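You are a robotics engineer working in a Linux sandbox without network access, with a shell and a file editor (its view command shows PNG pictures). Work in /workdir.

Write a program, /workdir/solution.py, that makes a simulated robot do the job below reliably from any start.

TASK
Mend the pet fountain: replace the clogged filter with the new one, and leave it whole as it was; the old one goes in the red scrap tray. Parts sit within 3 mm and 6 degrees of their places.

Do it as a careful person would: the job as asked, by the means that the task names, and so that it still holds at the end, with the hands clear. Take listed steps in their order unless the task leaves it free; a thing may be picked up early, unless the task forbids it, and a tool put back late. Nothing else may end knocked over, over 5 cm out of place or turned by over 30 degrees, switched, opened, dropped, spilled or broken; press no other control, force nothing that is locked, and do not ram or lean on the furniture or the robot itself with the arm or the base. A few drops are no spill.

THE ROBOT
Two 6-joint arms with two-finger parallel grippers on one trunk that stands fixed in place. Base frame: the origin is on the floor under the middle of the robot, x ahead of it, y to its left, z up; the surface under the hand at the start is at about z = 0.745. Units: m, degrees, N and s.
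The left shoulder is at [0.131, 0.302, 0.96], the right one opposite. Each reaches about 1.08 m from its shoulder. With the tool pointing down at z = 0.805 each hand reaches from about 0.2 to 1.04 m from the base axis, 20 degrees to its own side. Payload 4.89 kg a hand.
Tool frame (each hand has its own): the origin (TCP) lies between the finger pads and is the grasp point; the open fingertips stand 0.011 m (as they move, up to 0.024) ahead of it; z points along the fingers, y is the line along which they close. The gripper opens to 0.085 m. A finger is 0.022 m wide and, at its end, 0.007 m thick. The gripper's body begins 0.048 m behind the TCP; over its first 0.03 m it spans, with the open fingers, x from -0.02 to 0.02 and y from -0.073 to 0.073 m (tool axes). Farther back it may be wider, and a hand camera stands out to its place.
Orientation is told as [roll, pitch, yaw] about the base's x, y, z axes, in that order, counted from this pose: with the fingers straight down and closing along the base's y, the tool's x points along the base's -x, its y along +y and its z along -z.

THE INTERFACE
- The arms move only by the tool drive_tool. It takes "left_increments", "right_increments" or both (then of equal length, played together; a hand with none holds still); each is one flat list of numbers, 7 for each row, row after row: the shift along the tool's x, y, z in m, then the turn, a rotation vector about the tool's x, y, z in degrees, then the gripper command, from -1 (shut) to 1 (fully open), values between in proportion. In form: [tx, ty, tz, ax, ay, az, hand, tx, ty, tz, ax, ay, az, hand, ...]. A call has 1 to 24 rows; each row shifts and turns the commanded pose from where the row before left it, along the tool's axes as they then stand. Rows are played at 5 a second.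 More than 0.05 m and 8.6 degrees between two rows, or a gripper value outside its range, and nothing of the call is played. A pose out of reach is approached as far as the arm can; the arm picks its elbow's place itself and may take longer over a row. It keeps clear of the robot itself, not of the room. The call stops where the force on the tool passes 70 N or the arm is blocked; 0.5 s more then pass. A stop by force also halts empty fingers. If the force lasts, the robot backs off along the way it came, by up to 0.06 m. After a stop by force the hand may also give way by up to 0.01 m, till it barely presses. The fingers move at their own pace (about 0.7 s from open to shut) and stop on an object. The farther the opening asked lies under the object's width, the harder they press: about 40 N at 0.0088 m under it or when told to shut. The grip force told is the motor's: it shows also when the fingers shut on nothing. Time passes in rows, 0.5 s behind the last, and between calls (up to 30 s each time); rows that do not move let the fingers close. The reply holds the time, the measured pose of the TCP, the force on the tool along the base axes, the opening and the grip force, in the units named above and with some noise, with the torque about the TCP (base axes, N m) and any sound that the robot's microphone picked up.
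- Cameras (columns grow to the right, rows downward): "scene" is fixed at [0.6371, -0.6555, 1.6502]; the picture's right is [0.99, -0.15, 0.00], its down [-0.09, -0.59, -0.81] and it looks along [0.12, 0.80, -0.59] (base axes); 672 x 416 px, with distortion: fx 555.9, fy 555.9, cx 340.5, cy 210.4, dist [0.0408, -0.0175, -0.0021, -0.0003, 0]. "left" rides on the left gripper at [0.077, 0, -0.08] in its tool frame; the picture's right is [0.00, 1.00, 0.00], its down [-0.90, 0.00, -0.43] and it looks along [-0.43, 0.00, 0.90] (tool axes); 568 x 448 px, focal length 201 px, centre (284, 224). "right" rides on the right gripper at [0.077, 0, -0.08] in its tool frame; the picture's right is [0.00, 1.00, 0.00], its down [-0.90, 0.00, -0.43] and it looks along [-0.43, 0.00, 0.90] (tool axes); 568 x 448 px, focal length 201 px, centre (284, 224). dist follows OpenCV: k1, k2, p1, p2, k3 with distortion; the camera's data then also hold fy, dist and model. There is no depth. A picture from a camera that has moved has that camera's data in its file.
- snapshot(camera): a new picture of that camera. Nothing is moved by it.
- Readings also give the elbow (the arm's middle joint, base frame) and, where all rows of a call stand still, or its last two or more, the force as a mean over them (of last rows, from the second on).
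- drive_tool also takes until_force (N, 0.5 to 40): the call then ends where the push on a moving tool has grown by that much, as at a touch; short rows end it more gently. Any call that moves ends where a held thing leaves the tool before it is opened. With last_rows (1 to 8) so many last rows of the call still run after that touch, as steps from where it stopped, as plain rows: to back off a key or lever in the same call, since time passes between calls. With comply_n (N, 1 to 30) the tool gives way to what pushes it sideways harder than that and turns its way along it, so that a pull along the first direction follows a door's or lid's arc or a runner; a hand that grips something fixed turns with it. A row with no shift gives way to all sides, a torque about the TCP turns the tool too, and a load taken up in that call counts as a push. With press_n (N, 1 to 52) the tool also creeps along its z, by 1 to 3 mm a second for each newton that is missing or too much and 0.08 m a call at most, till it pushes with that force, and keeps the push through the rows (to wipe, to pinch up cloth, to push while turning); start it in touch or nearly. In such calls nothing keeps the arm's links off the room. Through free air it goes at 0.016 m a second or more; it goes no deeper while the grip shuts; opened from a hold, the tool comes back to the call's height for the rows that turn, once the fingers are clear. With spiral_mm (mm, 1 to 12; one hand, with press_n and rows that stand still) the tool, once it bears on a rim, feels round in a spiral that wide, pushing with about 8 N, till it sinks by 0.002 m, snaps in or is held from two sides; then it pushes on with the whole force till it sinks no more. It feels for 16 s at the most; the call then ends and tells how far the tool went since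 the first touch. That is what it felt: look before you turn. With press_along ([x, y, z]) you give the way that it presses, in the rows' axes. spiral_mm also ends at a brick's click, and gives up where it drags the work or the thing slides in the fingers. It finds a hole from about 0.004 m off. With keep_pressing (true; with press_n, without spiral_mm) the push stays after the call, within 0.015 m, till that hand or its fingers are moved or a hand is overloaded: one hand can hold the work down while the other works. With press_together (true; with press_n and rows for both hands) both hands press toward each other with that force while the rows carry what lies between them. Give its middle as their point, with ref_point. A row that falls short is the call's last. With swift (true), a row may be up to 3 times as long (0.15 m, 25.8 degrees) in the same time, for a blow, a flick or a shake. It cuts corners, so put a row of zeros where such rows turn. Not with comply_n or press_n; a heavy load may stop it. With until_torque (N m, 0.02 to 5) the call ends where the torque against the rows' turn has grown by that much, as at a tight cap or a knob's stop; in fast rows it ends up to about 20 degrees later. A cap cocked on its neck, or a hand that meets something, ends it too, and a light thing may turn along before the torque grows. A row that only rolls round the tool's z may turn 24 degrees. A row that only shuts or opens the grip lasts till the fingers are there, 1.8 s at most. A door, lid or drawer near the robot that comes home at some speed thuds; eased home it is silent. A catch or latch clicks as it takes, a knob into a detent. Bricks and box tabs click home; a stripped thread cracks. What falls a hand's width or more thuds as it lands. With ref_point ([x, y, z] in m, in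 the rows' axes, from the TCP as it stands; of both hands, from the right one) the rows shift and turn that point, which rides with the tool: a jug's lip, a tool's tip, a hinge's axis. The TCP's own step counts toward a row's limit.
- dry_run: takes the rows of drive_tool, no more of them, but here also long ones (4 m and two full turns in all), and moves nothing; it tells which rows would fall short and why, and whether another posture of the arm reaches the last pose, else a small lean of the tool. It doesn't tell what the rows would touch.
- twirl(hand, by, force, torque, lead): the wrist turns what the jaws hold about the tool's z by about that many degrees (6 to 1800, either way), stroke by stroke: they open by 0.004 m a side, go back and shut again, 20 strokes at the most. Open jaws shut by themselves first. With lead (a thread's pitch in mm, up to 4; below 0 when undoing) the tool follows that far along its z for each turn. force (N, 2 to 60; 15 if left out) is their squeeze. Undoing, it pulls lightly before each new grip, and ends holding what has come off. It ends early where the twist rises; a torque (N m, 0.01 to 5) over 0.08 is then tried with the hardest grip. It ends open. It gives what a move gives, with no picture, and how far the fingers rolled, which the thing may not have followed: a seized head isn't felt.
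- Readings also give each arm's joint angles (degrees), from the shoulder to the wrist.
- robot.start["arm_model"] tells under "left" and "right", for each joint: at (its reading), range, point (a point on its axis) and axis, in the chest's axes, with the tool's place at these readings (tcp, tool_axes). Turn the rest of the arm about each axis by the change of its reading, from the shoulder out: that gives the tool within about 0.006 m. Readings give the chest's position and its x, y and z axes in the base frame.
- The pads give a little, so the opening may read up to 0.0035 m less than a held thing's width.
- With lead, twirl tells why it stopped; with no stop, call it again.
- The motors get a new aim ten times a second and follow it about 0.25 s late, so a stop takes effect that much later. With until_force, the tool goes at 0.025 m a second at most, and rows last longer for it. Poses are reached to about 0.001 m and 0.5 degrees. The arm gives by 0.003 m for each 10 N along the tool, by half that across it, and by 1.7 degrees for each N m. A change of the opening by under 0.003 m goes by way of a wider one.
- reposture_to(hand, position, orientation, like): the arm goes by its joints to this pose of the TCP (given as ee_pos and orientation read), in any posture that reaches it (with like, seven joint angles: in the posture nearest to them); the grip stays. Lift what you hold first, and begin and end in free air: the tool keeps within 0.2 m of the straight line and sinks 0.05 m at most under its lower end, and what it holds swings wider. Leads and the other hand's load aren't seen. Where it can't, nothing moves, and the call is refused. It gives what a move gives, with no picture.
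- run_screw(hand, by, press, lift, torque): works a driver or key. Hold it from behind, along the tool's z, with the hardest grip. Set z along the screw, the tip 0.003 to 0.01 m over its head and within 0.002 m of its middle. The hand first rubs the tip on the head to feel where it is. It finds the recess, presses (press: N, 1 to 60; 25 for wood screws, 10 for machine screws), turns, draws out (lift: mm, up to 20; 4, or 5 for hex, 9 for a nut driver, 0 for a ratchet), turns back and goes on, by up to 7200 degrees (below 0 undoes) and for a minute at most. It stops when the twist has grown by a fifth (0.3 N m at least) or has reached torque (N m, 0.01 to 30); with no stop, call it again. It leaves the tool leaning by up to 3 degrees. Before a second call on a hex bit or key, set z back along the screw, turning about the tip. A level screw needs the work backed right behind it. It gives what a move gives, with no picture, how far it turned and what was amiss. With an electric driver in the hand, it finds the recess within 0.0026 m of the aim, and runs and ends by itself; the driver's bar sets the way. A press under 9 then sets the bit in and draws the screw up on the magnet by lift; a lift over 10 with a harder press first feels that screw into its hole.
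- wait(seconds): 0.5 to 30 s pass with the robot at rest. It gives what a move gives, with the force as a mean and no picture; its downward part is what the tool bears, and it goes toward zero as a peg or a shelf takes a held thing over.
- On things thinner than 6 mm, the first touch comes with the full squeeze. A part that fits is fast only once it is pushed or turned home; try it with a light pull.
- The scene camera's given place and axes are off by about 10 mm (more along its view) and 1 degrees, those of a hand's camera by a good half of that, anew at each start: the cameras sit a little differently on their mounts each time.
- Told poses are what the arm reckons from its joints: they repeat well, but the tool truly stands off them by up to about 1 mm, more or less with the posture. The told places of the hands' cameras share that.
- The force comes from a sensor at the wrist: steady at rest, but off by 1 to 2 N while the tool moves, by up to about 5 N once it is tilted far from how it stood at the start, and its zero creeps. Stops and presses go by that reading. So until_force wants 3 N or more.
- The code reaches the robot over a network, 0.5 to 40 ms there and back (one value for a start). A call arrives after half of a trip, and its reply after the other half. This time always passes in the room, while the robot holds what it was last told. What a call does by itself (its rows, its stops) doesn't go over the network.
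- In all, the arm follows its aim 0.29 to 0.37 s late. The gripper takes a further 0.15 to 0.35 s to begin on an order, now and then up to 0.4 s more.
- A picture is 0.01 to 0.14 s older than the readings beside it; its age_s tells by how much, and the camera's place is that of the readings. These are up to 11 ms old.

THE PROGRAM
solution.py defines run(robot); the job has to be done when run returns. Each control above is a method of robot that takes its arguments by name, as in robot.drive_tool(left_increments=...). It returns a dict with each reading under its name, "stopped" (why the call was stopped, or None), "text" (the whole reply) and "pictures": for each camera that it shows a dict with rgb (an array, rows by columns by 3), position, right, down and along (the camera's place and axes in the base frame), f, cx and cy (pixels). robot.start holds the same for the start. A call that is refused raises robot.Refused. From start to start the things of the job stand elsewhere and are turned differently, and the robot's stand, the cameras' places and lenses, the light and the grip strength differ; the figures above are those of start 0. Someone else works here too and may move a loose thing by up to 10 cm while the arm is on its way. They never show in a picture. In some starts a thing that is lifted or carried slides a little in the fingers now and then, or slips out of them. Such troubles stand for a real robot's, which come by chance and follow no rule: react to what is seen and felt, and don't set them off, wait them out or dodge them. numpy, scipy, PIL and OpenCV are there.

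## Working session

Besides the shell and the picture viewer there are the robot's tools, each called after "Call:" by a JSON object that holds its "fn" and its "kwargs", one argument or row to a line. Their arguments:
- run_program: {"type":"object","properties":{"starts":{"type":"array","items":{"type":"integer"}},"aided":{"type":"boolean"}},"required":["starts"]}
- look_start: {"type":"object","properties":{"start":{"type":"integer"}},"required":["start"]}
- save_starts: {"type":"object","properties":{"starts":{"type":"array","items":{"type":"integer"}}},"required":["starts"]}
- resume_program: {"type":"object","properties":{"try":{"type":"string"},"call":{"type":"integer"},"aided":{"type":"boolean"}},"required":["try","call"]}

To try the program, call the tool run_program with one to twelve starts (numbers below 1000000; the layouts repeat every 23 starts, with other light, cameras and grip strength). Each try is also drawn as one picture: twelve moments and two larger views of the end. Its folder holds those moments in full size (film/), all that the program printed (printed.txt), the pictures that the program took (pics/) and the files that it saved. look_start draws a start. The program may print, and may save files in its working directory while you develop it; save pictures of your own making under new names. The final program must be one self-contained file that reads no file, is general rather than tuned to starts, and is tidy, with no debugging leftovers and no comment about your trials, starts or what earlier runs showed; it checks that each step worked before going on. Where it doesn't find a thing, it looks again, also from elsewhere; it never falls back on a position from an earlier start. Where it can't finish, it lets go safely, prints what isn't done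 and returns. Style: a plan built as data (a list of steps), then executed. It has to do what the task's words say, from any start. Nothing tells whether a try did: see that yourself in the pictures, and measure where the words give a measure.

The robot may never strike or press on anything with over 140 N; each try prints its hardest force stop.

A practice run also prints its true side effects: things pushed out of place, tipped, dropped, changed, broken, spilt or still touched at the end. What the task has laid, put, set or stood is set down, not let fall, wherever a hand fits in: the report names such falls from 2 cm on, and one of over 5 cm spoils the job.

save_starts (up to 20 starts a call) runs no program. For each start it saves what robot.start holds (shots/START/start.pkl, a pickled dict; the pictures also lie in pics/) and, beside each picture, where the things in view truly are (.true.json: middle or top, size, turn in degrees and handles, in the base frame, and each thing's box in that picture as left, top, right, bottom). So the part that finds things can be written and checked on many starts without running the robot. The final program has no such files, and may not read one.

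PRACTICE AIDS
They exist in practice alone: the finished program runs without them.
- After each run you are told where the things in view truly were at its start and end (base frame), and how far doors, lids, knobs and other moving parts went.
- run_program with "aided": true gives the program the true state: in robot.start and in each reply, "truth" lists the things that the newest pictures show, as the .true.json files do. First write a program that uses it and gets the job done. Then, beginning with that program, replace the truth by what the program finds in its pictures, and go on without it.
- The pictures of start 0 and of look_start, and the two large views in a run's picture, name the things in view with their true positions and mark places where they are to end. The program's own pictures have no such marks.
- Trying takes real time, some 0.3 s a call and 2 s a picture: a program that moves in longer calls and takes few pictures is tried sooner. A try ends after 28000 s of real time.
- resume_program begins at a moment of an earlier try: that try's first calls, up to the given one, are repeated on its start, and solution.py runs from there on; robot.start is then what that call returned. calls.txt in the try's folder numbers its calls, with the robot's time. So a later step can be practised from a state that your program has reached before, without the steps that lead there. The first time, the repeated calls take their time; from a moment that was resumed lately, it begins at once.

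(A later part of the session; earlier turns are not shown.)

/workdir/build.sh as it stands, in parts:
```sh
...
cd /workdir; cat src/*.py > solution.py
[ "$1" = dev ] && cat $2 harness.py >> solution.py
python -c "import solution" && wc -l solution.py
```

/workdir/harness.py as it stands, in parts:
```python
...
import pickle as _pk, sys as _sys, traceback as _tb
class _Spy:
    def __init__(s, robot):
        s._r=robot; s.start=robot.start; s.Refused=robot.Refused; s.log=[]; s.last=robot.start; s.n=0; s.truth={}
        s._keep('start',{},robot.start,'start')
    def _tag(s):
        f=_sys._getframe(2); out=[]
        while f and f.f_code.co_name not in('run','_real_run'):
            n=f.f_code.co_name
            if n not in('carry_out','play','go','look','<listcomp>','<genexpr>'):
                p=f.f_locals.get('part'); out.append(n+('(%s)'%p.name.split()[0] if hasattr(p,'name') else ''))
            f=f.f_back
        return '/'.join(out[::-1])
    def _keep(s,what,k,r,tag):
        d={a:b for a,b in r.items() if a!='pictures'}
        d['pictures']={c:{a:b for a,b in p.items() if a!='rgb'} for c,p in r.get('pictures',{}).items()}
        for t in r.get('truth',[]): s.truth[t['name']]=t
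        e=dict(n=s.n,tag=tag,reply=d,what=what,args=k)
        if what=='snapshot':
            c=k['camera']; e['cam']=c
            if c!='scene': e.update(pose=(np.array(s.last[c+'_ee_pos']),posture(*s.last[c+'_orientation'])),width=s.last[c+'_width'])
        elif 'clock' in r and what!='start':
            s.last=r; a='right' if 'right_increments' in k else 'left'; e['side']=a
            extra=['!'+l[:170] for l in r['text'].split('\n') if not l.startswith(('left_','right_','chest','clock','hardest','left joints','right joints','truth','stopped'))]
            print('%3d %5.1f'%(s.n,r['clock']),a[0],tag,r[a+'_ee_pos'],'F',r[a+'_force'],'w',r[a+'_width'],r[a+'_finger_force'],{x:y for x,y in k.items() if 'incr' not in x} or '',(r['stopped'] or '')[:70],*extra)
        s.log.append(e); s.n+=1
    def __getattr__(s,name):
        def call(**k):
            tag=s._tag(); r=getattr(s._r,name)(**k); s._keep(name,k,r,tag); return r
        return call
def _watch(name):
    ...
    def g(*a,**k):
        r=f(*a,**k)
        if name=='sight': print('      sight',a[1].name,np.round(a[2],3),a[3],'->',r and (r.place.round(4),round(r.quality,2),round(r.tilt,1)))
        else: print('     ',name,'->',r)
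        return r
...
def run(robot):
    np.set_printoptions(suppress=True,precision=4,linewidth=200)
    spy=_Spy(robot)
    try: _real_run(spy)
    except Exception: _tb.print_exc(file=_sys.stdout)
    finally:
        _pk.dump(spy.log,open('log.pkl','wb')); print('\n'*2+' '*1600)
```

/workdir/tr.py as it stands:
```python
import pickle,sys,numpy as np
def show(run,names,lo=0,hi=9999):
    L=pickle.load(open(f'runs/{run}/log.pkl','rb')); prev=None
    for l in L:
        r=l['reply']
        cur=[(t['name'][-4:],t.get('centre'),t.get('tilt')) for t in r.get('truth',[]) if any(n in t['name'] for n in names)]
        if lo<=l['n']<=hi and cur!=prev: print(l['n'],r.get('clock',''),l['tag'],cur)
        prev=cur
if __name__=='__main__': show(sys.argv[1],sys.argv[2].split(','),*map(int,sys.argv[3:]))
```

View /workdir/runs/020_start8/film.png

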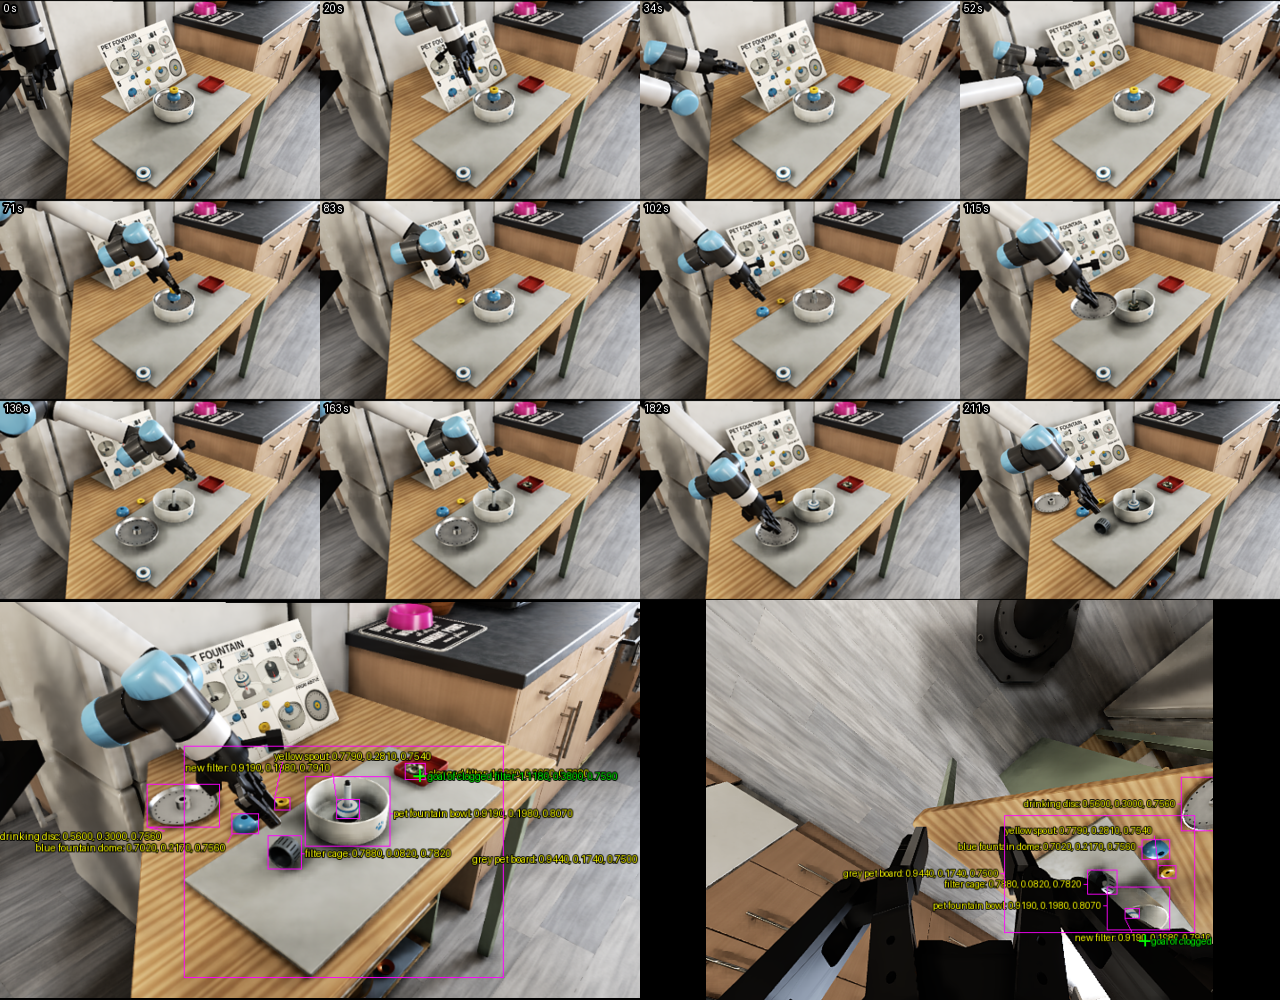

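Call:
{"fn": "run_program", "kwargs": {
  "starts": [0,1,2,4,5,6,14,16,19,21],
  "aided": true
}}

```text
start 0: the program ran to its end; ended at 318 s after 250 calls; force stops 0; side effects: none; picture: runs/021_start0/film.png
truly, at the start (base frame, m): new filter middle [0.508, 0.173, 0.754], turned -21.0 degrees; drinking disc middle [0.742, 0.446, 0.815], turned 45.0 degrees; blue fountain dome middle [0.742, 0.446, 0.837], turned 45.0 degrees; yellow spout middle [0.742, 0.446, 0.86], turned 45.0 degrees; pet scrap top [0.944, 0.626, 0.759], turned 45.0 degrees; pet fountain leaflet middle [0.591, 0.775, 0.878], turned 55.0 degrees; pet fountain bowl middle [0.742, 0.446, 0.807], turned 45.0 degrees; grey pet board middle [0.767, 0.421, 0.75], turned 45.0 degrees
truly, at the end (base frame, m): drinking disc middle [0.743, 0.446, 0.815], turned 47.0 degrees; blue fountain dome middle [0.742, 0.446, 0.837], turned 45.0 degrees; yellow spout middle [0.548, 0.47, 0.754], turned 48.0 degrees; clogged filter middle [0.928, 0.612, 0.768], turned 41.0 degrees; pet scrap top [0.943, 0.627, 0.759], turned 45.0 degrees; pet fountain bowl middle [0.742, 0.446, 0.807], turned 45.0 degrees; grey pet board middle [0.767, 0.421, 0.75], turned 45.0 degrees; pet fountain leaflet middle [0.591, 0.775, 0.878], turned 55.0 degrees
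11.2 l fit(spout)/pick(spout)/locate(spout)/travel [0.5444, 0.467, 0.8836] F [0.3, 0.3, -2.3] w 0.0585 0.1  
      sight spout [0.548 0.47  0.745] 0.02 -> (array([0.5482, 0.4692, 0.7471]), 0.96, 0.0)
246 312.4 l fit(spout)/pick(spout) [0.5449, 0.4658, 0.818] F [1.2, 0.3, -1.2] w 0.0585 0.0  
      sight spout [0.548 0.469 0.745] 0.015 -> (array([0.5486, 0.4698, 0.7459]), 0.93, 0.0)
248 315.2 l fit(spout)/pick(spout) [0.5455, 0.4664, 0.7772] F [0.3, 0.3, -0.6] w 0.0585 0.0 {'until_force': 6} stopped in row 9 (left hand): the force on the tool changed by as much
249 316.3 l fit(spout)/pick(spout) [0.5458, 0.4664, 0.827] F [0.6, -0.4, -2.0] w 0.0585 0.1  
Again: push the spout home, as the fingers met something by the spout.
Stopped, as 6 tries have failed. Not done: push the spout home; put the leaflet back.
250 317.6 l withdraw [0.5462, 0.4664, 0.915] F [0.3, 0.4, -1.5] w 0.0585 0.1

start 1: the program ran to its end; ended at 271 s after 201 calls; force stops 0; side effects: none; picture: runs/021_start1/film.png
truly, at the start (base frame, m): new filter middle [0.717, 0.046, 0.764], turned 49.0 degrees; drinking disc middle [0.884, 0.234, 0.815], turned 45.0 degrees; blue fountain dome middle [0.884, 0.234, 0.837], turned 45.0 degrees; yellow spout middle [0.884, 0.234, 0.86], turned 45.0 degrees; pet scrap top [1.085, 0.414, 0.759], turned 45.0 degrees
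truly, at the end (base frame, m): drinking disc middle [0.883, 0.234, 0.815], turned 45.0 degrees; blue fountain dome middle [0.884, 0.234, 0.837], turned 44.0 degrees; yellow spout middle [0.883, 0.234, 0.86], turned 45.0 degrees; clogged filter middle [1.07, 0.4, 0.768], turned 50.0 degrees; pet scrap top [1.085, 0.414, 0.759], turned 45.0 degrees
444, 0.8622] F [-2.7, 2.7, 6.9] w 0.0032 31.4 {'until_force': 20} 
195 259.1 r put_leaflet_back/slide_leaflet [0.5457, 0.4062, 0.8622] F [-1.8, 2.9, 6.5] w 0.0032 31.5 {'until_force': 20} 
196 261.4 r put_leaflet_back/slide_leaflet [0.5396, 0.3685, 0.8621] F [-1.6, 3.1, 6.4] w 0.0032 31.9 {'until_force': 20} 
197 264.1 r put_leaflet_back/slide_leaflet/open_to [0.5395, 0.3685, 0.862] F [-2.1, -0.3, 1.1] w 0.05 0.2  
198 265.5 r put_leaflet_back/slide_leaflet [0.4714, 0.3525, 0.8975] F [-2.2, -0.3, 0.7] w 0.05 0.1  
199 266.6 r put_leaflet_back/slide_leaflet [0.4711, 0.3528, 0.9483] F [-2.1, -0.5, 0.5] w 0.05 0.1  
200 270.6 r put_leaflet_back/slide_leaflet [0.4492, -0.2999, 1.049] F [-0.6, 0.3, -0.2] w 0.05 0.0  
      find_leaflet -> Frame(place=array([0.701 , 0.4955, 0.745 ]), yaw=29.831277620943897)
The fountain is whole, with the new filter; the clogged one lies in the scrap tray.

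start 2: the program ran to its end; ended at 274 s after 201 calls; force stops 0; side effects: none; picture: runs/021_start2/film.png
truly, at the start (base frame, m): new filter middle [0.695, 0.111, 0.764], turned 45.0 degrees; drinking disc middle [0.884, 0.233, 0.815], turned 45.0 degrees; blue fountain dome middle [0.884, 0.233, 0.837], turned 45.0 degrees; yellow spout middle [0.884, 0.233, 0.86], turned 45.0 degrees; pet scrap top [1.085, 0.414, 0.759], turned 45.0 degrees
truly, at the end (base frame, m): drinking disc middle [0.883, 0.233, 0.815], turned 44.0 degrees; blue fountain dome middle [0.883, 0.233, 0.837], turned 37.0 degrees; yellow spout middle [0.883, 0.233, 0.86], turned 45.0 degrees; clogged filter middle [1.069, 0.398, 0.768], turned 50.0 degrees; pet scrap top [1.085, 0.414, 0.759], turned 45.0 degrees
4, 0.8613] F [2.1, 1.5, 4.5] w 0.0032 18.0 {'until_force': 20} 
195 262.7 r put_leaflet_back/slide_leaflet [0.5947, 0.3496, 0.8613] F [1.4, 1.4, 5.0] w 0.0032 18.1 {'until_force': 20} 
196 266.1 r put_leaflet_back/slide_leaflet [0.6124, 0.2856, 0.8613] F [1.4, 0.9, 6.0] w 0.0032 17.7 {'until_force': 20} 
197 268.0 r put_leaflet_back/slide_leaflet/open_to [0.6126, 0.2857, 0.8608] F [2.0, -1.0, 1.6] w 0.0504 0.1  
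198 269.4 r put_leaflet_back/slide_leaflet [0.5497, 0.2533, 0.8979] F [2.9, -1.3, 0.9] w 0.0504 0.0  
199 270.5 r put_leaflet_back/slide_leaflet [0.5498, 0.2536, 0.948] F [2.7, -1.5, 1.8] w 0.0504 0.1  
200 274.1 r put_leaflet_back/slide_leaflet [0.4479, -0.2999, 1.0494] F [-0.5, -0.4, 1.0] w 0.0504 0.1  
      find_leaflet -> Frame(place=array([0.7368, 0.4497, 0.745 ]), yaw=44.61860438668901)
The fountain is whole, with the new filter; the clogged one lies in the scrap tray.

start 4: the program ran to its end; ended at 274 s after 202 calls; force stops 0; side effects: none; picture: runs/021_start4/film.png
truly, at the start (base frame, m): new filter middle [0.701, 0.063, 0.764], turned 31.0 degrees; drinking disc middle [0.884, 0.234, 0.815], turned 45.0 degrees; blue fountain dome middle [0.884, 0.234, 0.837], turned 45.0 degrees; yellow spout middle [0.884, 0.234, 0.86], turned 45.0 degrees; pet scrap top [1.085, 0.414, 0.759], turned 45.0 degrees
truly, at the end (base frame, m): drinking disc middle [0.884, 0.234, 0.815], turned 44.0 degrees; blue fountain dome middle [0.883, 0.234, 0.837], turned 45.0 degrees; yellow spout middle [0.884, 0.234, 0.86], turned 44.0 degrees; clogged filter middle [1.069, 0.399, 0.768], turned 50.0 degrees; pet scrap top [1.085, 0.414, 0.759], turned 45.0 degrees
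.4458, 0.8612] F [-0.2, 3.6, 4.6] w 0.0027 40.2 {'until_force': 20} 
196 262.6 r put_leaflet_back/slide_leaflet [0.5408, 0.4082, 0.8611] F [-0.8, 2.2, 2.4] w 0.0027 40.6 {'until_force': 20} 
197 265.0 r put_leaflet_back/slide_leaflet [0.5351, 0.3726, 0.8613] F [-0.8, 3.8, 7.1] w 0.0027 40.4 {'until_force': 20} 
198 267.4 r put_leaflet_back/slide_leaflet/open_to [0.5349, 0.3725, 0.8609] F [-1.1, 0.2, 0.4] w 0.05 0.1  
199 268.9 r put_leaflet_back/slide_leaflet [0.466, 0.3615, 0.8973] F [-1.2, -0.3, 0.6] w 0.05 0.0  
200 269.9 r put_leaflet_back/slide_leaflet [0.466, 0.3617, 0.9472] F [-1.3, 0.2, 0.0] w 0.05 0.1  
201 274.0 r put_leaflet_back/slide_leaflet [0.4477, -0.2994, 1.0496] F [-0.1, 0.3, -0.1] w 0.05 0.1  
      find_leaflet -> Frame(place=array([0.7035, 0.4905, 0.745 ]), yaw=26.477241993895714)
The fountain is whole, with the new filter; the clogged one lies in the scrap tray.

start 5: the program ran to its end; ended at 406 s after 303 calls; force stops 0; side effects: none; picture: runs/021_start5/film.png
truly, at the start (base frame, m): new filter middle [0.778, -0.073, 0.764], turned -173.0 degrees; drinking disc middle [0.884, 0.234, 0.815], turned 45.0 degrees; blue fountain dome middle [0.884, 0.234, 0.837], turned 45.0 degrees; yellow spout middle [0.884, 0.234, 0.86], turned 45.0 degrees; pet scrap top [1.085, 0.414, 0.759], turned 45.0 degrees
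truly, at the end (base frame, m): drinking disc middle [0.884, 0.234, 0.815], turned 45.0 degrees; blue fountain dome middle [0.884, 0.234, 0.837], turned 43.0 degrees; yellow spout middle [0.884, 0.234, 0.86], turned 44.0 degrees; clogged filter middle [1.067, 0.4, 0.768], turned 50.0 degrees; pet scrap top [1.084, 0.415, 0.759], turned 45.0 degrees
.8608] F [-0.8, 1.6, 2.2] w 0.0028 36.5 {'until_force': 20} 
297 394.3 r put_leaflet_back/slide_leaflet [0.6109, 0.3522, 0.8608] F [-1.8, 2.1, 2.9] w 0.0032 36.4 {'until_force': 20} 
298 397.7 r put_leaflet_back/slide_leaflet [0.6468, 0.2973, 0.8606] F [-2.2, 2.0, 3.6] w 0.0028 36.4 {'until_force': 20} 
299 400.0 r put_leaflet_back/slide_leaflet/open_to [0.6469, 0.2971, 0.8604] F [0.2, 0.1, -1.3] w 0.0504 0.2  
300 401.6 r put_leaflet_back/slide_leaflet [0.595, 0.2489, 0.8971] F [0.1, -0.5, -1.5] w 0.0504 0.2  
301 402.7 r put_leaflet_back/slide_leaflet [0.5954, 0.2481, 0.9465] F [0.1, -0.2, -1.9] w 0.0504 0.2  
302 406.3 r put_leaflet_back/slide_leaflet [0.4501, -0.2997, 1.0499] F [-0.1, 0.4, -0.2] w 0.0504 0.0  
      find_leaflet -> Frame(place=array([0.7195, 0.4884, 0.745 ]), yaw=60.2823455589523)
The fountain is whole, with the new filter; the clogged one lies in the scrap tray.

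start 6: the program ran to its end; ended at 324 s after 254 calls; force stops 0; side effects: none; picture: runs/021_start6/film.png
truly, at the start (base frame, m): new filter middle [0.766, 0.063, 0.764], turned 59.0 degrees; drinking disc middle [0.884, 0.234, 0.815], turned 45.0 degrees; blue fountain dome middle [0.884, 0.234, 0.837], turned 45.0 degrees; yellow spout middle [0.884, 0.234, 0.86], turned 45.0 degrees; pet scrap top [1.085, 0.414, 0.759], turned 45.0 degrees
truly, at the end (base frame, m): drinking disc middle [0.884, 0.234, 0.815], turned 44.0 degrees; blue fountain dome middle [0.884, 0.234, 0.837], turned 45.0 degrees; yellow spout middle [0.883, 0.234, 0.86], turned 37.0 degrees; clogged filter middle [1.069, 0.401, 0.768], turned 50.0 degrees; pet scrap top [1.084, 0.416, 0.759], turned 45.0 degrees
.8613] F [-0.3, 5.1, 2.2] w 0.0032 24.7 {'until_force': 20} 
248 313.1 r put_leaflet_back/slide_leaflet [0.6019, 0.3636, 0.8611] F [-2.9, 4.2, 3.0] w 0.0029 24.8 {'until_force': 20} 
249 316.1 r put_leaflet_back/slide_leaflet [0.6356, 0.3142, 0.861] F [-2.9, 5.8, 3.8] w 0.0029 25.1 {'until_force': 20} 
250 318.5 r put_leaflet_back/slide_leaflet/open_to [0.6356, 0.314, 0.8607] F [-0.5, 3.1, -0.6] w 0.0504 0.0  
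251 319.9 r put_leaflet_back/slide_leaflet [0.5843, 0.2668, 0.8973] F [-0.5, 2.9, -1.2] w 0.0504 0.2  
252 320.9 r put_leaflet_back/slide_leaflet [0.5838, 0.2667, 0.9476] F [-0.9, 2.8, -1.1] w 0.0504 0.0  
253 324.5 r put_leaflet_back/slide_leaflet [0.4494, -0.2988, 1.0507] F [0.1, 1.1, 0.2] w 0.0504 0.1  
      find_leaflet -> Frame(place=array([0.7113, 0.5051, 0.745 ]), yaw=59.645924510310124)
The fountain is whole, with the new filter; the clogged one lies in the scrap tray.

start 14: the program ran to its end; ended at 272 s after 196 calls; force stops 0; side effects: none; picture: runs/021_start14/film.png
truly, at the start (base frame, m): new filter middle [0.815, -0.025, 0.764], turned -122.0 degrees; drinking disc middle [0.919, 0.198, 0.815], turned 45.0 degrees; blue fountain dome middle [0.919, 0.198, 0.837], turned 45.0 degrees; yellow spout middle [0.919, 0.198, 0.86], turned 45.0 degrees; pet scrap top [1.121, 0.378, 0.759], turned 45.0 degrees
truly, at the end (base frame, m): drinking disc middle [0.919, 0.199, 0.815], turned 45.0 degrees; blue fountain dome middle [0.919, 0.199, 0.837], turned 45.0 degrees; yellow spout middle [0.919, 0.199, 0.86], turned 45.0 degrees; clogged filter middle [1.102, 0.362, 0.768], turned 40.0 degrees; pet scrap top [1.119, 0.378, 0.759], turned 45.0 degrees
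, 0.8615] F [1.3, 2.0, 2.1] w 0.0028 30.8 {'until_force': 20} 
190 260.5 r put_leaflet_back/slide_leaflet [0.6179, 0.3349, 0.8613] F [0.7, 3.5, 3.9] w 0.0032 30.7 {'until_force': 20} 
191 263.7 r put_leaflet_back/slide_leaflet [0.6237, 0.2719, 0.8616] F [0.4, 3.5, 4.8] w 0.0032 30.5 {'until_force': 20} 
192 266.0 r put_leaflet_back/slide_leaflet/open_to [0.6236, 0.2715, 0.8611] F [1.2, 0.1, -1.3] w 0.0504 0.1  
193 267.7 r put_leaflet_back/slide_leaflet [0.5633, 0.2357, 0.8978] F [1.6, -0.2, -1.0] w 0.0504 0.2  
194 268.7 r put_leaflet_back/slide_leaflet [0.5633, 0.2358, 0.9475] F [1.5, 0.1, -1.2] w 0.0504 0.0  
195 272.2 r put_leaflet_back/slide_leaflet [0.4494, -0.2993, 1.0513] F [-0.2, 0.1, 0.6] w 0.0504 0.1  
      find_leaflet -> Frame(place=array([0.7385, 0.4405, 0.745 ]), yaw=46.96897148315173)
The fountain is whole, with the new filter; the clogged one lies in the scrap tray.

start 16: the program ran to its end; ended at 313 s after 239 calls; force stops 0; side effects: none; picture: runs/021_start16/film.png
truly, at the start (base frame, m): new filter middle [0.641, -0.026, 0.754], turned -72.0 degrees; drinking disc middle [0.884, 0.234, 0.815], turned 45.0 degrees; blue fountain dome middle [0.884, 0.234, 0.837], turned 45.0 degrees; yellow spout middle [0.884, 0.234, 0.86], turned 45.0 degrees; pet scrap top [1.085, 0.414, 0.759], turned 45.0 degrees
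truly, at the end (base frame, m): drinking disc middle [0.884, 0.234, 0.815], turned 44.0 degrees; blue fountain dome middle [0.884, 0.233, 0.837], turned 45.0 degrees; yellow spout middle [0.746, 0.315, 0.754], turned 52.0 degrees; clogged filter middle [1.068, 0.399, 0.768], turned 50.0 degrees; pet scrap top [1.085, 0.415, 0.759], turned 45.0 degrees; pet fountain bowl middle [0.884, 0.233, 0.807], turned 45.0 degrees; grey pet board middle [0.909, 0.209, 0.75], turned 45.0 degrees; pet fountain leaflet middle [0.692, 0.641, 0.878], turned 44.0 degrees; red scrap tray middle [1.085, 0.415, 0.766], turned 45.0 degrees
06.9 l fit(spout)/pick(spout)/locate(spout)/travel [0.742, 0.3132, 0.8825] F [-0.3, -0.4, 0.7] w 0.0584 0.0  
      sight spout [0.745 0.315 0.745] 0.02 -> (array([0.7455, 0.3148, 0.7462]), 0.93, 0.0)
235 308.1 l fit(spout)/pick(spout) [0.7413, 0.3132, 0.8183] F [0.1, -0.1, 1.2] w 0.0584 0.0  
      sight spout [0.745 0.315 0.745] 0.015 -> (array([0.7451, 0.3149, 0.7458]), 0.93, 0.0)
237 310.9 l fit(spout)/pick(spout) [0.7416, 0.3127, 0.7769] F [0.0, 0.2, 1.0] w 0.0584 0.2 {'until_force': 6} stopped in row 10 (left hand): the force on the tool changed by as muc
238 312.1 l fit(spout)/pick(spout) [0.7407, 0.3126, 0.8265] F [0.6, -0.4, 0.3] w 0.0584 0.0  
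Again: push the spout home, as the fingers met something by the spout.
Stopped, as 6 tries have failed. Not done: push the spout home; put the leaflet back.
239 313.4 l withdraw [0.741, 0.3128, 0.9146] F [0.2, 0.4, 0.7] w 0.0584 0.1

start 19: the program ran to its end; ended at 382 s after 282 calls; force stops 0; side effects: none; picture: runs/021_start19/film.png
truly, at the start (base frame, m): new filter middle [0.636, 0.09, 0.764], turned 40.0 degrees; drinking disc middle [0.849, 0.339, 0.815], turned 45.0 degrees; blue fountain dome middle [0.849, 0.339, 0.837], turned 45.0 degrees; yellow spout middle [0.849, 0.339, 0.86], turned 45.0 degrees; pet scrap top [1.05, 0.52, 0.759], turned 45.0 degrees; pet fountain leaflet middle [0.671, 0.566, 0.878], turned 34.0 degrees
truly, at the end (base frame, m): drinking disc middle [0.849, 0.34, 0.815], turned 44.0 degrees; blue fountain dome middle [0.849, 0.339, 0.837], turned 44.0 degrees; yellow spout middle [0.848, 0.339, 0.86], turned 45.0 degrees; clogged filter middle [1.034, 0.504, 0.768], turned 50.0 degrees; pet scrap top [1.05, 0.52, 0.759], turned 45.0 degrees
92] F [3.3, -1.4, -2.3] w 0.0027 37.1 {'until_force': 20} 
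276 370.7 r put_leaflet_back/slide_leaflet [0.4941, 0.4574, 0.8593] F [1.3, -1.8, -0.7] w 0.0027 37.7 {'until_force': 20} 
277 372.9 r put_leaflet_back/slide_leaflet [0.5168, 0.4275, 0.8592] F [1.9, -1.1, 0.4] w 0.0032 37.3 {'until_force': 20} 
278 375.3 r put_leaflet_back/slide_leaflet/open_to [0.5169, 0.4273, 0.8587] F [3.1, -3.0, -4.8] w 0.0504 0.1  
279 376.9 r put_leaflet_back/slide_leaflet [0.4495, 0.4086, 0.8962] F [3.3, -3.7, -4.3] w 0.0504 0.1  
280 378.0 r put_leaflet_back/slide_leaflet [0.4498, 0.4087, 0.9464] F [3.1, -3.6, -4.3] w 0.0504 0.1  
281 382.3 r put_leaflet_back/slide_leaflet [0.4456, -0.3003, 1.0489] F [0.5, 0.2, 0.6] w 0.0504 0.0  
      find_leaflet -> Frame(place=array([0.6696, 0.5662, 0.745 ]), yaw=33.37827051891504)
The fountain is whole, with the new filter; the clogged one lies in the scrap tray.

start 21: the program ran to its end; ended at 308 s after 233 calls; force stops 0; side effects: none; picture: runs/021_start21/film.png
truly, at the start (base frame, m): new filter middle [0.66, 0.052, 0.764], turned 64.0 degrees; drinking disc middle [0.884, 0.233, 0.815], turned 45.0 degrees; blue fountain dome middle [0.884, 0.233, 0.837], turned 45.0 degrees; yellow spout middle [0.884, 0.233, 0.86], turned 45.0 degrees; pet scrap top [1.085, 0.414, 0.759], turned 45.0 degrees
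truly, at the end (base frame, m): drinking disc middle [0.884, 0.233, 0.815], turned 44.0 degrees; blue fountain dome middle [0.884, 0.233, 0.837], turned 44.0 degrees; yellow spout middle [0.884, 0.233, 0.86], turned 44.0 degrees; clogged filter middle [1.069, 0.4, 0.768], turned 46.0 degrees; pet scrap top [1.085, 0.414, 0.759], turned 45.0 degrees
, 0.8619] F [-4.9, 3.2, 4.3] w 0.0032 31.1 {'until_force': 20} 
227 296.9 r put_leaflet_back/slide_leaflet [0.5649, 0.4293, 0.862] F [-4.1, 3.1, 4.7] w 0.0032 31.6 {'until_force': 20} 
228 298.6 r put_leaflet_back/slide_leaflet [0.5773, 0.4123, 0.8619] F [-4.4, 2.8, 5.6] w 0.0032 31.4 {'until_force': 20} 
229 301.1 r put_leaflet_back/slide_leaflet/open_to [0.5774, 0.4122, 0.8616] F [-3.2, 0.4, 0.2] w 0.0505 0.0  
230 302.5 r put_leaflet_back/slide_leaflet [0.51, 0.3943, 0.8981] F [-3.5, 0.5, -0.7] w 0.0505 0.0  
231 303.5 r put_leaflet_back/slide_leaflet [0.51, 0.3945, 0.9479] F [-2.9, -0.2, -0.3] w 0.0505 0.2  
232 307.8 r put_leaflet_back/slide_leaflet [0.4471, -0.299, 1.0501] F [0.0, -0.1, 0.0] w 0.0505 0.0  
      find_leaflet -> Frame(place=array([0.7352, 0.5461, 0.745 ]), yaw=32.340496086846485)
The fountain is whole, with the new filter; the clogged one lies in the scrap tray.
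```

```bash
cd /workdir && python - <<'E'
p='harness.py'; s=open(p).read()
s=s.replace("class _Spy:","""_F=[]
_print=print
def _trace(*a): _F.append(' '.join(str(x) for x in a))
def print(*a): _trace(*a); _print(*[str(x)[:150] for x in a])
class _Spy:""")
s=s.replace("            print('%3d","            _trace('%3d").replace("': print('      sight'","': _trace('      sight'").replace("else: print('     ',name","else: _trace('     ',name")
s=s.replace("except Exception: _tb.print_exc(file=_sys.stdout)","except Exception: _trace(_tb.format_exc()); _print(_tb.format_exc()[-500:])")
s=s.replace("; print('\\n'*2+' '*1600)","; open('trace.txt','w').write('\\n'.join(_F)+'\\n')")
open(p,'w').write(s)
E
for d in runs/021_*; do cp $d/printed.txt $d/trace.txt; echo == $d; grep -h -B1 "^Again" $d/trace.txt | grep -v "^--" | cut -c1-150 | uniq | head -14;  grep -h "leant\|reach" $d/trace.txt | cut -c1-200; done
```

```text
== runs/021_start0
146 190.4 l fit_cage/fit(cage)/slide_on(cage)/lift/carry [0.7416, 0.4442, 0.9086] F [0.8, 0.4, -2.5] w 0.053 31.1  
Again: fit the cage, as the cage didn't slide down the post.
219 284.7 l fit(spout)/pick(spout) [0.5449, 0.4658, 0.8269] F [1.5, 0.0, -2.2] w 0.0585 0.0  
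Again: push the spout home, as the fingers met something by the spout.
225 291.1 l fit(spout)/pick(spout) [0.5445, 0.4671, 0.8265] F [0.5, 0.1, -2.3] w 0.0585 0.1  
Again: push the spout home, as the fingers met something by the spout.
231 297.3 l fit(spout)/pick(spout) [0.5449, 0.4667, 0.827] F [0.6, 0.1, -2.0] w 0.0585 0.1  
Again: push the spout home, as the fingers met something by the spout.
237 303.9 l fit(spout)/pick(spout) [0.5449, 0.4666, 0.8265] F [0.2, 0.0, -1.9] w 0.0585 0.1  
Again: push the spout home, as the fingers met something by the spout.
243 310.1 l fit(spout)/pick(spout) [0.5441, 0.4667, 0.8267] F [0.6, 0.2, -1.9] w 0.0585 0.1  
Again: push the spout home, as the fingers met something by the spout.
249 316.3 l fit(spout)/pick(spout) [0.5458, 0.4664, 0.827] F [0.6, -0.4, -2.0] w 0.0585 0.1  
Again: push the spout home, as the fingers met something by the spout.
== runs/021_start1
== runs/021_start14
== runs/021_start16
208 280.8 l fit(spout)/pick(spout) [0.7416, 0.3127, 0.8263] F [0.1, 0.2, 0.6] w 0.0584 0.1  
Again: push the spout home, as the fingers met something by the spout.
214 287.0 l fit(spout)/pick(spout) [0.7413, 0.313, 0.8266] F [-0.1, -0.3, 0.8] w 0.0584 0.0  
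Again: push the spout home, as the fingers met something by the spout.
220 293.3 l fit(spout)/pick(spout) [0.7415, 0.3121, 0.8265] F [0.0, 0.2, 0.1] w 0.0584 0.1  
Again: push the spout home, as the fingers met something by the spout.
226 299.4 l fit(spout)/pick(spout) [0.741, 0.3127, 0.8265] F [0.1, -1.0, 0.9] w 0.0584 0.0  
Again: push the spout home, as the fingers met something by the spout.
232 305.8 l fit(spout)/pick(spout) [0.7417, 0.3122, 0.8265] F [-0.4, -0.3, 0.5] w 0.0584 0.1  
Again: push the spout home, as the fingers met something by the spout.
238 312.1 l fit(spout)/pick(spout) [0.7407, 0.3126, 0.8265] F [0.6, -0.4, 0.3] w 0.0584 0.0  
Again: push the spout home, as the fingers met something by the spout.
== runs/021_start19
      sight cage [0.847 0.34  0.77 ] 0.02 -> None
Again: fit the cage, as the cage doesn't stand where it was put.
      sight cage [0.846 0.339 0.77 ] 0.02 -> None
Again: fit the cage, as the cage doesn't stand where it was put.
== runs/021_start2
== runs/021_start21
== runs/021_start4
== runs/021_start5
162 219.0 l fit_cage/fit(cage)/slide_on(cage)/lift/carry [0.8821, 0.2331, 0.9085] F [-0.9, 0.9, -1.9] w 0.054 40.7  
Again: fit the cage, as the cage didn't slide down the post.
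191 254.5 l fit_cage/fit(cage)/slide_on(cage)/lift/carry [0.8825, 0.2338, 0.9098] F [-0.8, 1.0, -2.0] w 0.054 40.0  
Again: fit the cage, as the cage didn't slide down the post.
265 347.6 l fit(spout)/pick(spout) [0.7421, 0.3145, 0.8262] F [-0.5, 1.6, -1.7] w 0.058 0.1  
Again: push the spout home, as the fingers met something by the spout.
271 353.7 l fit(spout)/pick(spout) [0.7416, 0.314, 0.8262] F [-0.4, 1.3, -1.7] w 0.058 0.1  
Again: push the spout home, as the fingers met something by the spout.
== runs/021_start6
      sight spout [0.752 0.153 0.755] 0.015 -> None
Again: push the spout home, as the spout has moved.
231 284.4 l fit(spout)/slide_on(spout)/lift/carry [0.8812, 0.2325, 0.8998] F [1.5, -2.3, -0.7] w 0.0347 28.2  
Again: push the spout home, as the spout didn't slide down the post.
```

```bash
cd /workdir && t(){ awk -v a=$2 -v b=$3 '{ if ($1 ~ /^[0-9]+$/) n=$1; if (n>=a && n<=b) print }' runs/$1/trace.txt | sed 's/array//g; s/np.float64//; s/stopped in row/STOP/; s/(left hand): the force on the tool changed.*//; s/  */ /g' | cut -c1-${4:-170}; }; declare -f t > fn.sh
echo 0; t 021_start0 58 64; t 021_start0 136 147; t 021_start0 214 219; echo 5;  t 021_start5 152 163;  t 021_start5 260 280; echo 6; t 021_start6 208 240; python tr.py 021_start6 spout 200
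```

```text
0
 58 76.0 l take_off(disc)/pick(disc)/locate(disc)/travel [0.4533, 0.4322, 0.9151] F [1.2, 0.7, -1.8] w 0.0542 0.0 
 59 78.5 l take_off(disc)/pick(disc)/locate(disc)/travel [0.7395, 0.4437, 0.9458] F [0.5, 0.7, -1.6] w 0.0542 0.0 
 sight bowl [0.743 0.446 0.755] 0.01 -> (([0.7428, 0.4459, 0.7554]), 0.98, 0.0)
 sight disc [0.743 0.446 0.804] 0.02 -> (([0.743 , 0.4457, 0.8051]), (1.0), 0.0)
 61 79.7 l take_off(disc)/pick(disc) [0.7389, 0.444, 0.882] F [1.1, 1.2, -0.2] w 0.0542 0.1 
 sight disc [0.743 0.446 0.804] 0.015 -> (([0.7429, 0.4457, 0.8043]), (1.0), 0.1)
 63 82.6 l take_off(disc)/pick(disc) [0.7387, 0.4435, 0.8362] F [1.4, 0.9, -1.2] w 0.0542 0.0 {'until_force': 6} 
 sight disc [0.743 0.446 0.804] 0.015 -> (([0.743 , 0.4455, 0.8048]), (1.0), 0.2)
136 176.8 l fit_cage/fit(cage)/pick(cage) [0.5668, 0.3194, 0.7905] F [0.5, 0.7, -0.9] w 0.076 0.1 {'until_force': 6} 
 sight cage [0.57 0.321 0.755] 0.015 -> (([0.5696, 0.3206, 0.7545]), 0.86, 0.0)
138 179.1 l fit_cage/fit(cage)/pick(cage)/open_to [0.5669, 0.3202, 0.7909] F [0.1, -0.7, 2.2] w 0.053 31.3 
139 181.4 l fit_cage/fit(cage)/pick(cage)/lift/carry [0.5669, 0.3202, 0.905] F [0.9, 0.4, -1.8] w 0.053 31.4 
140 183.1 l fit_cage/fit(cage)/slide_on(cage)/carry [0.6797, 0.3979, 0.9059] F [0.4, 0.1, -1.4] w 0.053 31.1 
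 sight cage [0.682 0.4 0.87 ] 0.015 -> (([0.6816, 0.3994, 0.8678]), 0.81, 0.0)
 sight bowl [0.743 0.446 0.755] 0.01 -> (([0.7436, 0.4458, 0.7554]), 0.88, 0.0)
142 184.6 l fit_cage/fit(cage)/slide_on(cage)/carry [0.7423, 0.4447, 0.908] F [0.5, 0.5, -1.5] w 0.053 31.7 
 sight cage [0.744 0.446 0.87 ] 0.015 -> (([0.7436, 0.4462, 0.8692]), 0.8, 0.0)
 sight bowl [0.744 0.446 0.755] 0.01 -> (([0.743 , 0.446 , 0.7556]), 0.88, 0.0)
144 185.7 l fit_cage/fit(cage)/slide_on(cage) [0.7422, 0.4448, 0.9081] F [0.7, 0.0, -1.1] w 0.053 31.7 
145 188.8 l fit_cage/fit(cage)/slide_on(cage) [0.7414, 0.4438, 0.8553] F [0.5, 0.5, -1.3] w 0.053 31.2 {'until_force': 8} STOP 13 
146 190.4 l fit_cage/fit(cage)/slide_on(cage)/lift/carry [0.7416, 0.4442, 0.9086] F [0.8, 0.4, -2.5] w 0.053 31.1 
Again: fit the cage, as the cage didn't slide down the post.
147 192.3 l fit_cage/lower(cage)/carry [0.5897, 0.3831, 0.9094] F [1.2, 0.3, -0.9] w 0.053 31.1 
 sight cage [0.591 0.384 0.871] 0.015 -> (([0.5912, 0.3842, 0.8703]), 0.79, 0.0)
214 279.6 l fit(spout)/pick(spout)/locate(spout)/travel [0.545, 0.4665, 0.8837] F [1.2, 0.2, -1.5] w 0.0585 0.0 
 sight spout [0.548 0.47 0.745] 0.02 -> (([0.5484, 0.4695, 0.7468]), 0.96, 0.0)
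216 280.8 l fit(spout)/pick(spout) [0.5442, 0.4657, 0.8178] F [1.2, 0.4, -1.0] w 0.0585 0.0 
 sight spout [0.548 0.47 0.745] 0.015 -> (([0.5483, 0.4697, 0.746 ]), 0.88, 0.0)
218 283.6 l fit(spout)/pick(spout) [0.5458, 0.4657, 0.7774] F [0.0, 1.2, 0.7] w 0.0585 0.1 {'until_force': 6} STOP 9 
219 284.7 l fit(spout)/pick(spout) [0.5449, 0.4658, 0.8269] F [1.5, 0.0, -2.2] w 0.0585 0.0 
Again: push the spout home, as the fingers met something by the spout.
5
152 205.3 l fit_cage/fit(cage)/pick(cage) [0.6607, 0.3572, 0.7807] F [-1.3, 1.2, -1.3] w 0.0764 0.0 {'until_force': 6} 
 sight cage [0.662 0.36 0.745] 0.015 -> (([0.6612, 0.3588, 0.742 ]), 0.94, 0.0)
154 207.4 l fit_cage/fit(cage)/pick(cage)/open_to [0.6607, 0.3572, 0.7809] F [-1.1, 1.1, -1.2] w 0.054 41.1 
155 209.9 l fit_cage/fit(cage)/pick(cage)/lift/carry [0.6606, 0.357, 0.9065] F [-1.1, 0.9, -2.0] w 0.054 40.2 
156 212.1 l fit_cage/fit(cage)/slide_on(cage)/carry [0.8105, 0.2044, 0.9058] F [-1.1, 1.7, -1.2] w 0.054 40.1 
 sight cage [0.812 0.205 0.87 ] 0.015 -> (([0.8118, 0.2056, 0.8685]), 0.84, 0.0)
 sight bowl [0.883 0.234 0.754] 0.01 -> (([0.8835, 0.234 , 0.7544]), 0.93, 0.0)
158 213.5 l fit_cage/fit(cage)/slide_on(cage)/carry [0.8822, 0.2336, 0.9078] F [-1.2, 1.2, -1.9] w 0.054 40.8 
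 sight cage [0.884 0.235 0.871] 0.015 -> (([0.8836, 0.2344, 0.8683]), 0.88, 0.0)
 sight bowl [0.883 0.234 0.754] 0.01 -> (([0.883 , 0.2344, 0.7544]), 0.83, 0.0)
160 214.4 l fit_cage/fit(cage)/slide_on(cage) [0.8813, 0.2332, 0.9076] F [-0.9, 1.0, -1.5] w 0.054 40.2 
161 217.5 l fit_cage/fit(cage)/slide_on(cage) [0.8823, 0.2333, 0.856] F [-0.8, 1.4, -1.7] w 0.054 39.7 {'until_force': 8} STOP 13 
162 219.0 l fit_cage/fit(cage)/slide_on(cage)/lift/carry [0.8821, 0.2331, 0.9085] F [-0.9, 0.9, -1.9] w 0.054 40.7 
Again: fit the cage, as the cage didn't slide down the post.
163 221.5 l fit_cage/lower(cage)/carry [0.6595, 0.3571, 0.9099] F [-0.3, 1.0, -1.6] w 0.054 40.8 
 sight cage [0.66 0.359 0.87 ] 0.015 -> (([0.6593, 0.3593, 0.8713]), 0.86, 0.0)
260 342.3 l fit(spout)/pick(spout)/locate(spout)/travel [0.7413, 0.3142, 0.8837] F [-0.6, 1.5, -0.9] w 0.058 0.2 
 sight spout [0.746 0.317 0.745] 0.02 -> (([0.7461, 0.3168, 0.7457]), 0.96, 0.0)
262 343.4 l fit(spout)/pick(spout) [0.7417, 0.3144, 0.8183] F [-0.3, 0.5, -0.5] w 0.058 0.0 
 sight spout [0.746 0.317 0.745] 0.015 -> (([0.7457, 0.3162, 0.7451]), 0.93, 0.0)
264 346.5 l fit(spout)/pick(spout) [0.7427, 0.3145, 0.7771] F [-0.8, 1.4, -0.2] w 0.058 0.1 {'until_force': 6} STOP 10 
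265 347.6 l fit(spout)/pick(spout) [0.7421, 0.3145, 0.8262] F [-0.5, 1.6, -1.7] w 0.058 0.1 
Again: push the spout home, as the fingers met something by the spout.
266 348.6 l fit(spout)/pick(spout)/locate(spout)/travel [0.7408, 0.3143, 0.8829] F [-0.3, 1.6, -2.0] w 0.058 0.0 
 sight spout [0.746 0.316 0.745] 0.02 -> (([0.7459, 0.3168, 0.7458]), 0.91, 0.0)
268 349.8 l fit(spout)/pick(spout) [0.7412, 0.3139, 0.8178] F [-0.5, 1.4, -1.5] w 0.058 0.1 
 sight spout [0.746 0.317 0.745] 0.015 -> (([0.7457, 0.3164, 0.7452]), 0.92, 0.0)
270 352.6 l fit(spout)/pick(spout) [0.7417, 0.3141, 0.7768] F [-1.2, 1.5, 0.1] w 0.058 0.0 {'until_force': 6} STOP 9 
271 353.7 l fit(spout)/pick(spout) [0.7416, 0.314, 0.8262] F [-0.4, 1.3, -1.7] w 0.058 0.1 
Again: push the spout home, as the fingers met something by the spout.
272 354.8 l fit(spout)/pick(spout)/locate(spout)/travel [0.7421, 0.3149, 0.8824] F [-1.0, 1.2, -2.0] w 0.058 0.2 
 sight spout [0.746 0.316 0.745] 0.02 -> (([0.7456, 0.3162, 0.7457]), 0.97, 0.0)
274 355.9 l fit(spout)/pick(spout) [0.7414, 0.3139, 0.8187] F [-1.0, 1.1, -1.2] w 0.058 0.1 
 sight spout [0.746 0.316 0.745] 0.015 -> (([0.7458, 0.3166, 0.7453]), 0.93, 0.0)
276 358.6 l fit(spout)/pick(spout) [0.7423, 0.3142, 0.7765] F [-1.1, 1.6, 4.0] w 0.0584 0.5 {'until_force': 6} 
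 sight spout [0.746 0.317 0.745] 0.015 -> (([0.7454, 0.3165, 0.7452]), 0.93, 0.0)
278 360.7 l fit(spout)/pick(spout)/open_to [0.7426, 0.3152, 0.7744] F [-1.0, 1.4, 1.1] w 0.0356 32.1 
279 363.1 l fit(spout)/pick(spout)/lift/carry [0.7423, 0.3147, 0.9006] F [-0.5, 1.3, -1.7] w 0.0356 32.5 
280 364.8 l fit(spout)/slide_on(spout)/carry [0.818, 0.2071, 0.8996] F [-0.7, 1.4, -1.6] w 0.0356 32.4 
 sight spout [0.821 0.209 0.868] 0.015 -> (([0.8216, 0.2089, 0.8693]), 0.78, 0.0)
 sight bowl [0.883 0.234 0.754] 0.01 -> (([0.8836, 0.2339, 0.7542]), 1.0, 0.0)
6
209 263.8 l fit(spout)/pick(spout) [0.7473, 0.152, 0.8283] F [1.1, -1.7, -0.5] w 0.0583 0.1 
 sight spout [0.751 0.153 0.755] 0.015 -> (([0.7515, 0.1527, 0.7554]), 0.86, 0.0)
211 266.5 l fit(spout)/pick(spout) [0.7466, 0.1518, 0.7822] F [1.5, -2.0, -0.6] w 0.0583 0.0 {'until_force': 6} 
 sight spout [0.752 0.153 0.755] 0.015 -> None
Again: push the spout home, as the spout has moved.
213 267.7 l fit(spout)/pick(spout)/locate(spout)/travel [0.7464, 0.152, 0.8928] F [1.2, -1.7, -0.2] w 0.0583 0.1 
 sight spout [0.752 0.153 0.755] 0.02 -> None
 sight spout [0.752 0.153 0.755] 0.13 -> (([0.75 , 0.2341, 0.7547]), 0.77, 0.0)
215 268.6 l fit(spout)/pick(spout)/locate(spout)/travel [0.7468, 0.1518, 0.9148] F [1.7, -1.9, -0.6] w 0.0583 0.2 
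216 269.8 l fit(spout)/pick(spout)/locate(spout)/travel [0.7453, 0.2327, 0.9149] F [1.2, -2.0, -0.3] w 0.0583 0.1 
217 270.6 l fit(spout)/pick(spout)/locate(spout)/travel [0.7454, 0.2325, 0.8934] F [1.9, -1.7, 0.2] w 0.0583 0.1 
 sight spout [0.75 0.234 0.755] 0.02 -> (([0.7497, 0.2334, 0.7561]), 0.88, 0.0)
219 271.6 l fit(spout)/pick(spout) [0.7456, 0.2314, 0.828] F [1.4, -1.7, 0.1] w 0.0583 0.0 
 sight spout [0.75 0.233 0.755] 0.015 -> (([0.7495, 0.2329, 0.7554]), 0.86, 0.0)
221 274.1 l fit(spout)/pick(spout) [0.746, 0.2316, 0.7836] F [1.0, -2.1, -0.2] w 0.0583 0.0 {'until_force': 6} 
 sight spout [0.749 0.233 0.755] 0.015 -> (([0.7492, 0.2328, 0.7555]), 0.9, 0.0)
223 276.1 l fit(spout)/pick(spout)/open_to [0.746, 0.2316, 0.7835] F [2.0, -2.3, -0.8] w 0.0347 27.9 
224 278.3 l fit(spout)/pick(spout)/lift/carry [0.7454, 0.2315, 0.8984] F [1.2, -2.0, -1.0] w 0.0347 28.3 
225 279.5 l fit(spout)/slide_on(spout)/carry [0.8172, 0.2063, 0.8984] F [1.7, -1.3, -0.4] w 0.0347 28.0 
 sight spout [0.82 0.208 0.87 ] 0.015 -> (([0.8203, 0.2074, 0.869 ]), 0.76, 0.0)
 sight bowl [0.883 0.234 0.755] 0.01 -> (([0.884 , 0.2334, 0.7546]), 1.0, 0.0)
227 280.8 l fit(spout)/slide_on(spout)/carry [0.8803, 0.2326, 0.9] F [0.9, -1.9, -0.4] w 0.0347 28.2 
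 sight spout [0.883 0.233 0.871] 0.015 -> (([0.8834, 0.2335, 0.8702]), 0.54, 0.0)
 sight bowl [0.884 0.233 0.755] 0.01 -> (([0.8837, 0.2334, 0.7547]), 0.93, 0.0)
229 281.7 l fit(spout)/slide_on(spout) [0.8804, 0.2327, 0.8997] F [1.3, -2.4, -0.7] w 0.0347 28.6 
230 283.6 l fit(spout)/slide_on(spout) [0.8814, 0.2322, 0.8859] F [1.1, -1.9, -0.2] w 0.0347 28.5 {'until_force': 15} STOP 6 
231 284.4 l fit(spout)/slide_on(spout)/lift/carry [0.8812, 0.2325, 0.8998] F [1.5, -2.3, -0.7] w 0.0347 28.2 
Again: push the spout home, as the spout didn't slide down the post.
232 285.6 l fit(spout)/slide_on(spout)/carry [0.8169, 0.2074, 0.8997] F [1.5, -1.8, -0.9] w 0.0347 29.1 
 sight spout [0.82 0.209 0.87 ] 0.015 -> (([0.8186, 0.2084, 0.8698]), 0.69, 0.0)
 sight bowl [0.884 0.233 0.755] 0.01 -> (([0.8832, 0.2333, 0.7547]), 0.98, 0.0)
234 286.9 l fit(spout)/slide_on(spout)/carry [0.8809, 0.2325, 0.8997] F [1.3, -1.5, -0.1] w 0.0347 28.2 
 sight spout [0.883 0.233 0.87 ] 0.015 -> (([0.8832, 0.2334, 0.8697]), 0.58, 0.0)
 sight bowl [0.883 0.233 0.755] 0.01 -> (([0.8833, 0.2336, 0.7547]), 0.96, 0.0)
236 288.9 l fit(spout)/slide_on(spout) [0.8802, 0.2322, 0.8791] F [1.4, -1.3, 0.3] w 0.0347 28.7 {'until_force': 15} STOP 6 
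237 290.1 l fit(spout)/slide_on(spout)/let_go(spout)/open_to [0.8816, 0.2323, 0.879] F [1.6, -1.7, -0.3] w 0.056 0.0 
238 291.5 l fit(spout)/slide_on(spout)/let_go(spout) [0.8817, 0.2323, 0.959] F [1.9, -2.2, -0.9] w 0.056 0.2 
 sight spout [0.883 0.233 0.852] 0.02 -> (([0.8834, 0.2337, 0.8543]), 0.76, 0.0)
240 294.8 l put_leaflet_back/slide_leaflet/spot_leaflet/overlook/travel [0.4619, 0.1885, 1.2018] F [1.1, -2.2, -1.1] w 0.056 0.0 
 find_leaflet -> Frame(place=([0.6677, 0.6274, 0.745 ]), yaw=43.58310667900085)
210  fit(spout)/pick(spout)/snapshot [('pout', [0.751, 0.153, 0.764], 0)]
211 266.5 fit(spout)/pick(spout) [('pout', [0.75, 0.233, 0.763], 0)]
223 276.1 fit(spout)/pick(spout)/open_to [('pout', [0.75, 0.233, 0.764], 0)]
224 278.3 fit(spout)/pick(spout)/lift/carry [('pout', [0.749, 0.233, 0.878], 0)]
225 279.5 fit(spout)/slide_on(spout)/carry [('pout', [0.821, 0.208, 0.879], 0)]
226  fit(spout)/slide_on(spout)/snapshot [('pout', [0.821, 0.208, 0.878], 0)]
227 280.8 fit(spout)/slide_on(spout)/carry [('pout', [0.884, 0.234, 0.88], 0)]
230 283.6 fit(spout)/slide_on(spout) [('pout', [0.884, 0.234, 0.867], 0)]
231 284.4 fit(spout)/slide_on(spout)/lift/carry [('pout', [0.884, 0.234, 0.881], 0)]
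232 285.6 fit(spout)/slide_on(spout)/carry [('pout', [0.82, 0.209, 0.881], 1)]
234 286.9 fit(spout)/slide_on(spout)/carry [('pout', [0.884, 0.234, 0.881], 1)]
236 288.9 fit(spout)/slide_on(spout) [('pout', [0.884, 0.234, 0.86], 0)]
237 290.1 fit(spout)/slide_on(spout)/let_go(spout)/open_to [('pout', [0.883, 0.234, 0.86], 0)]
```

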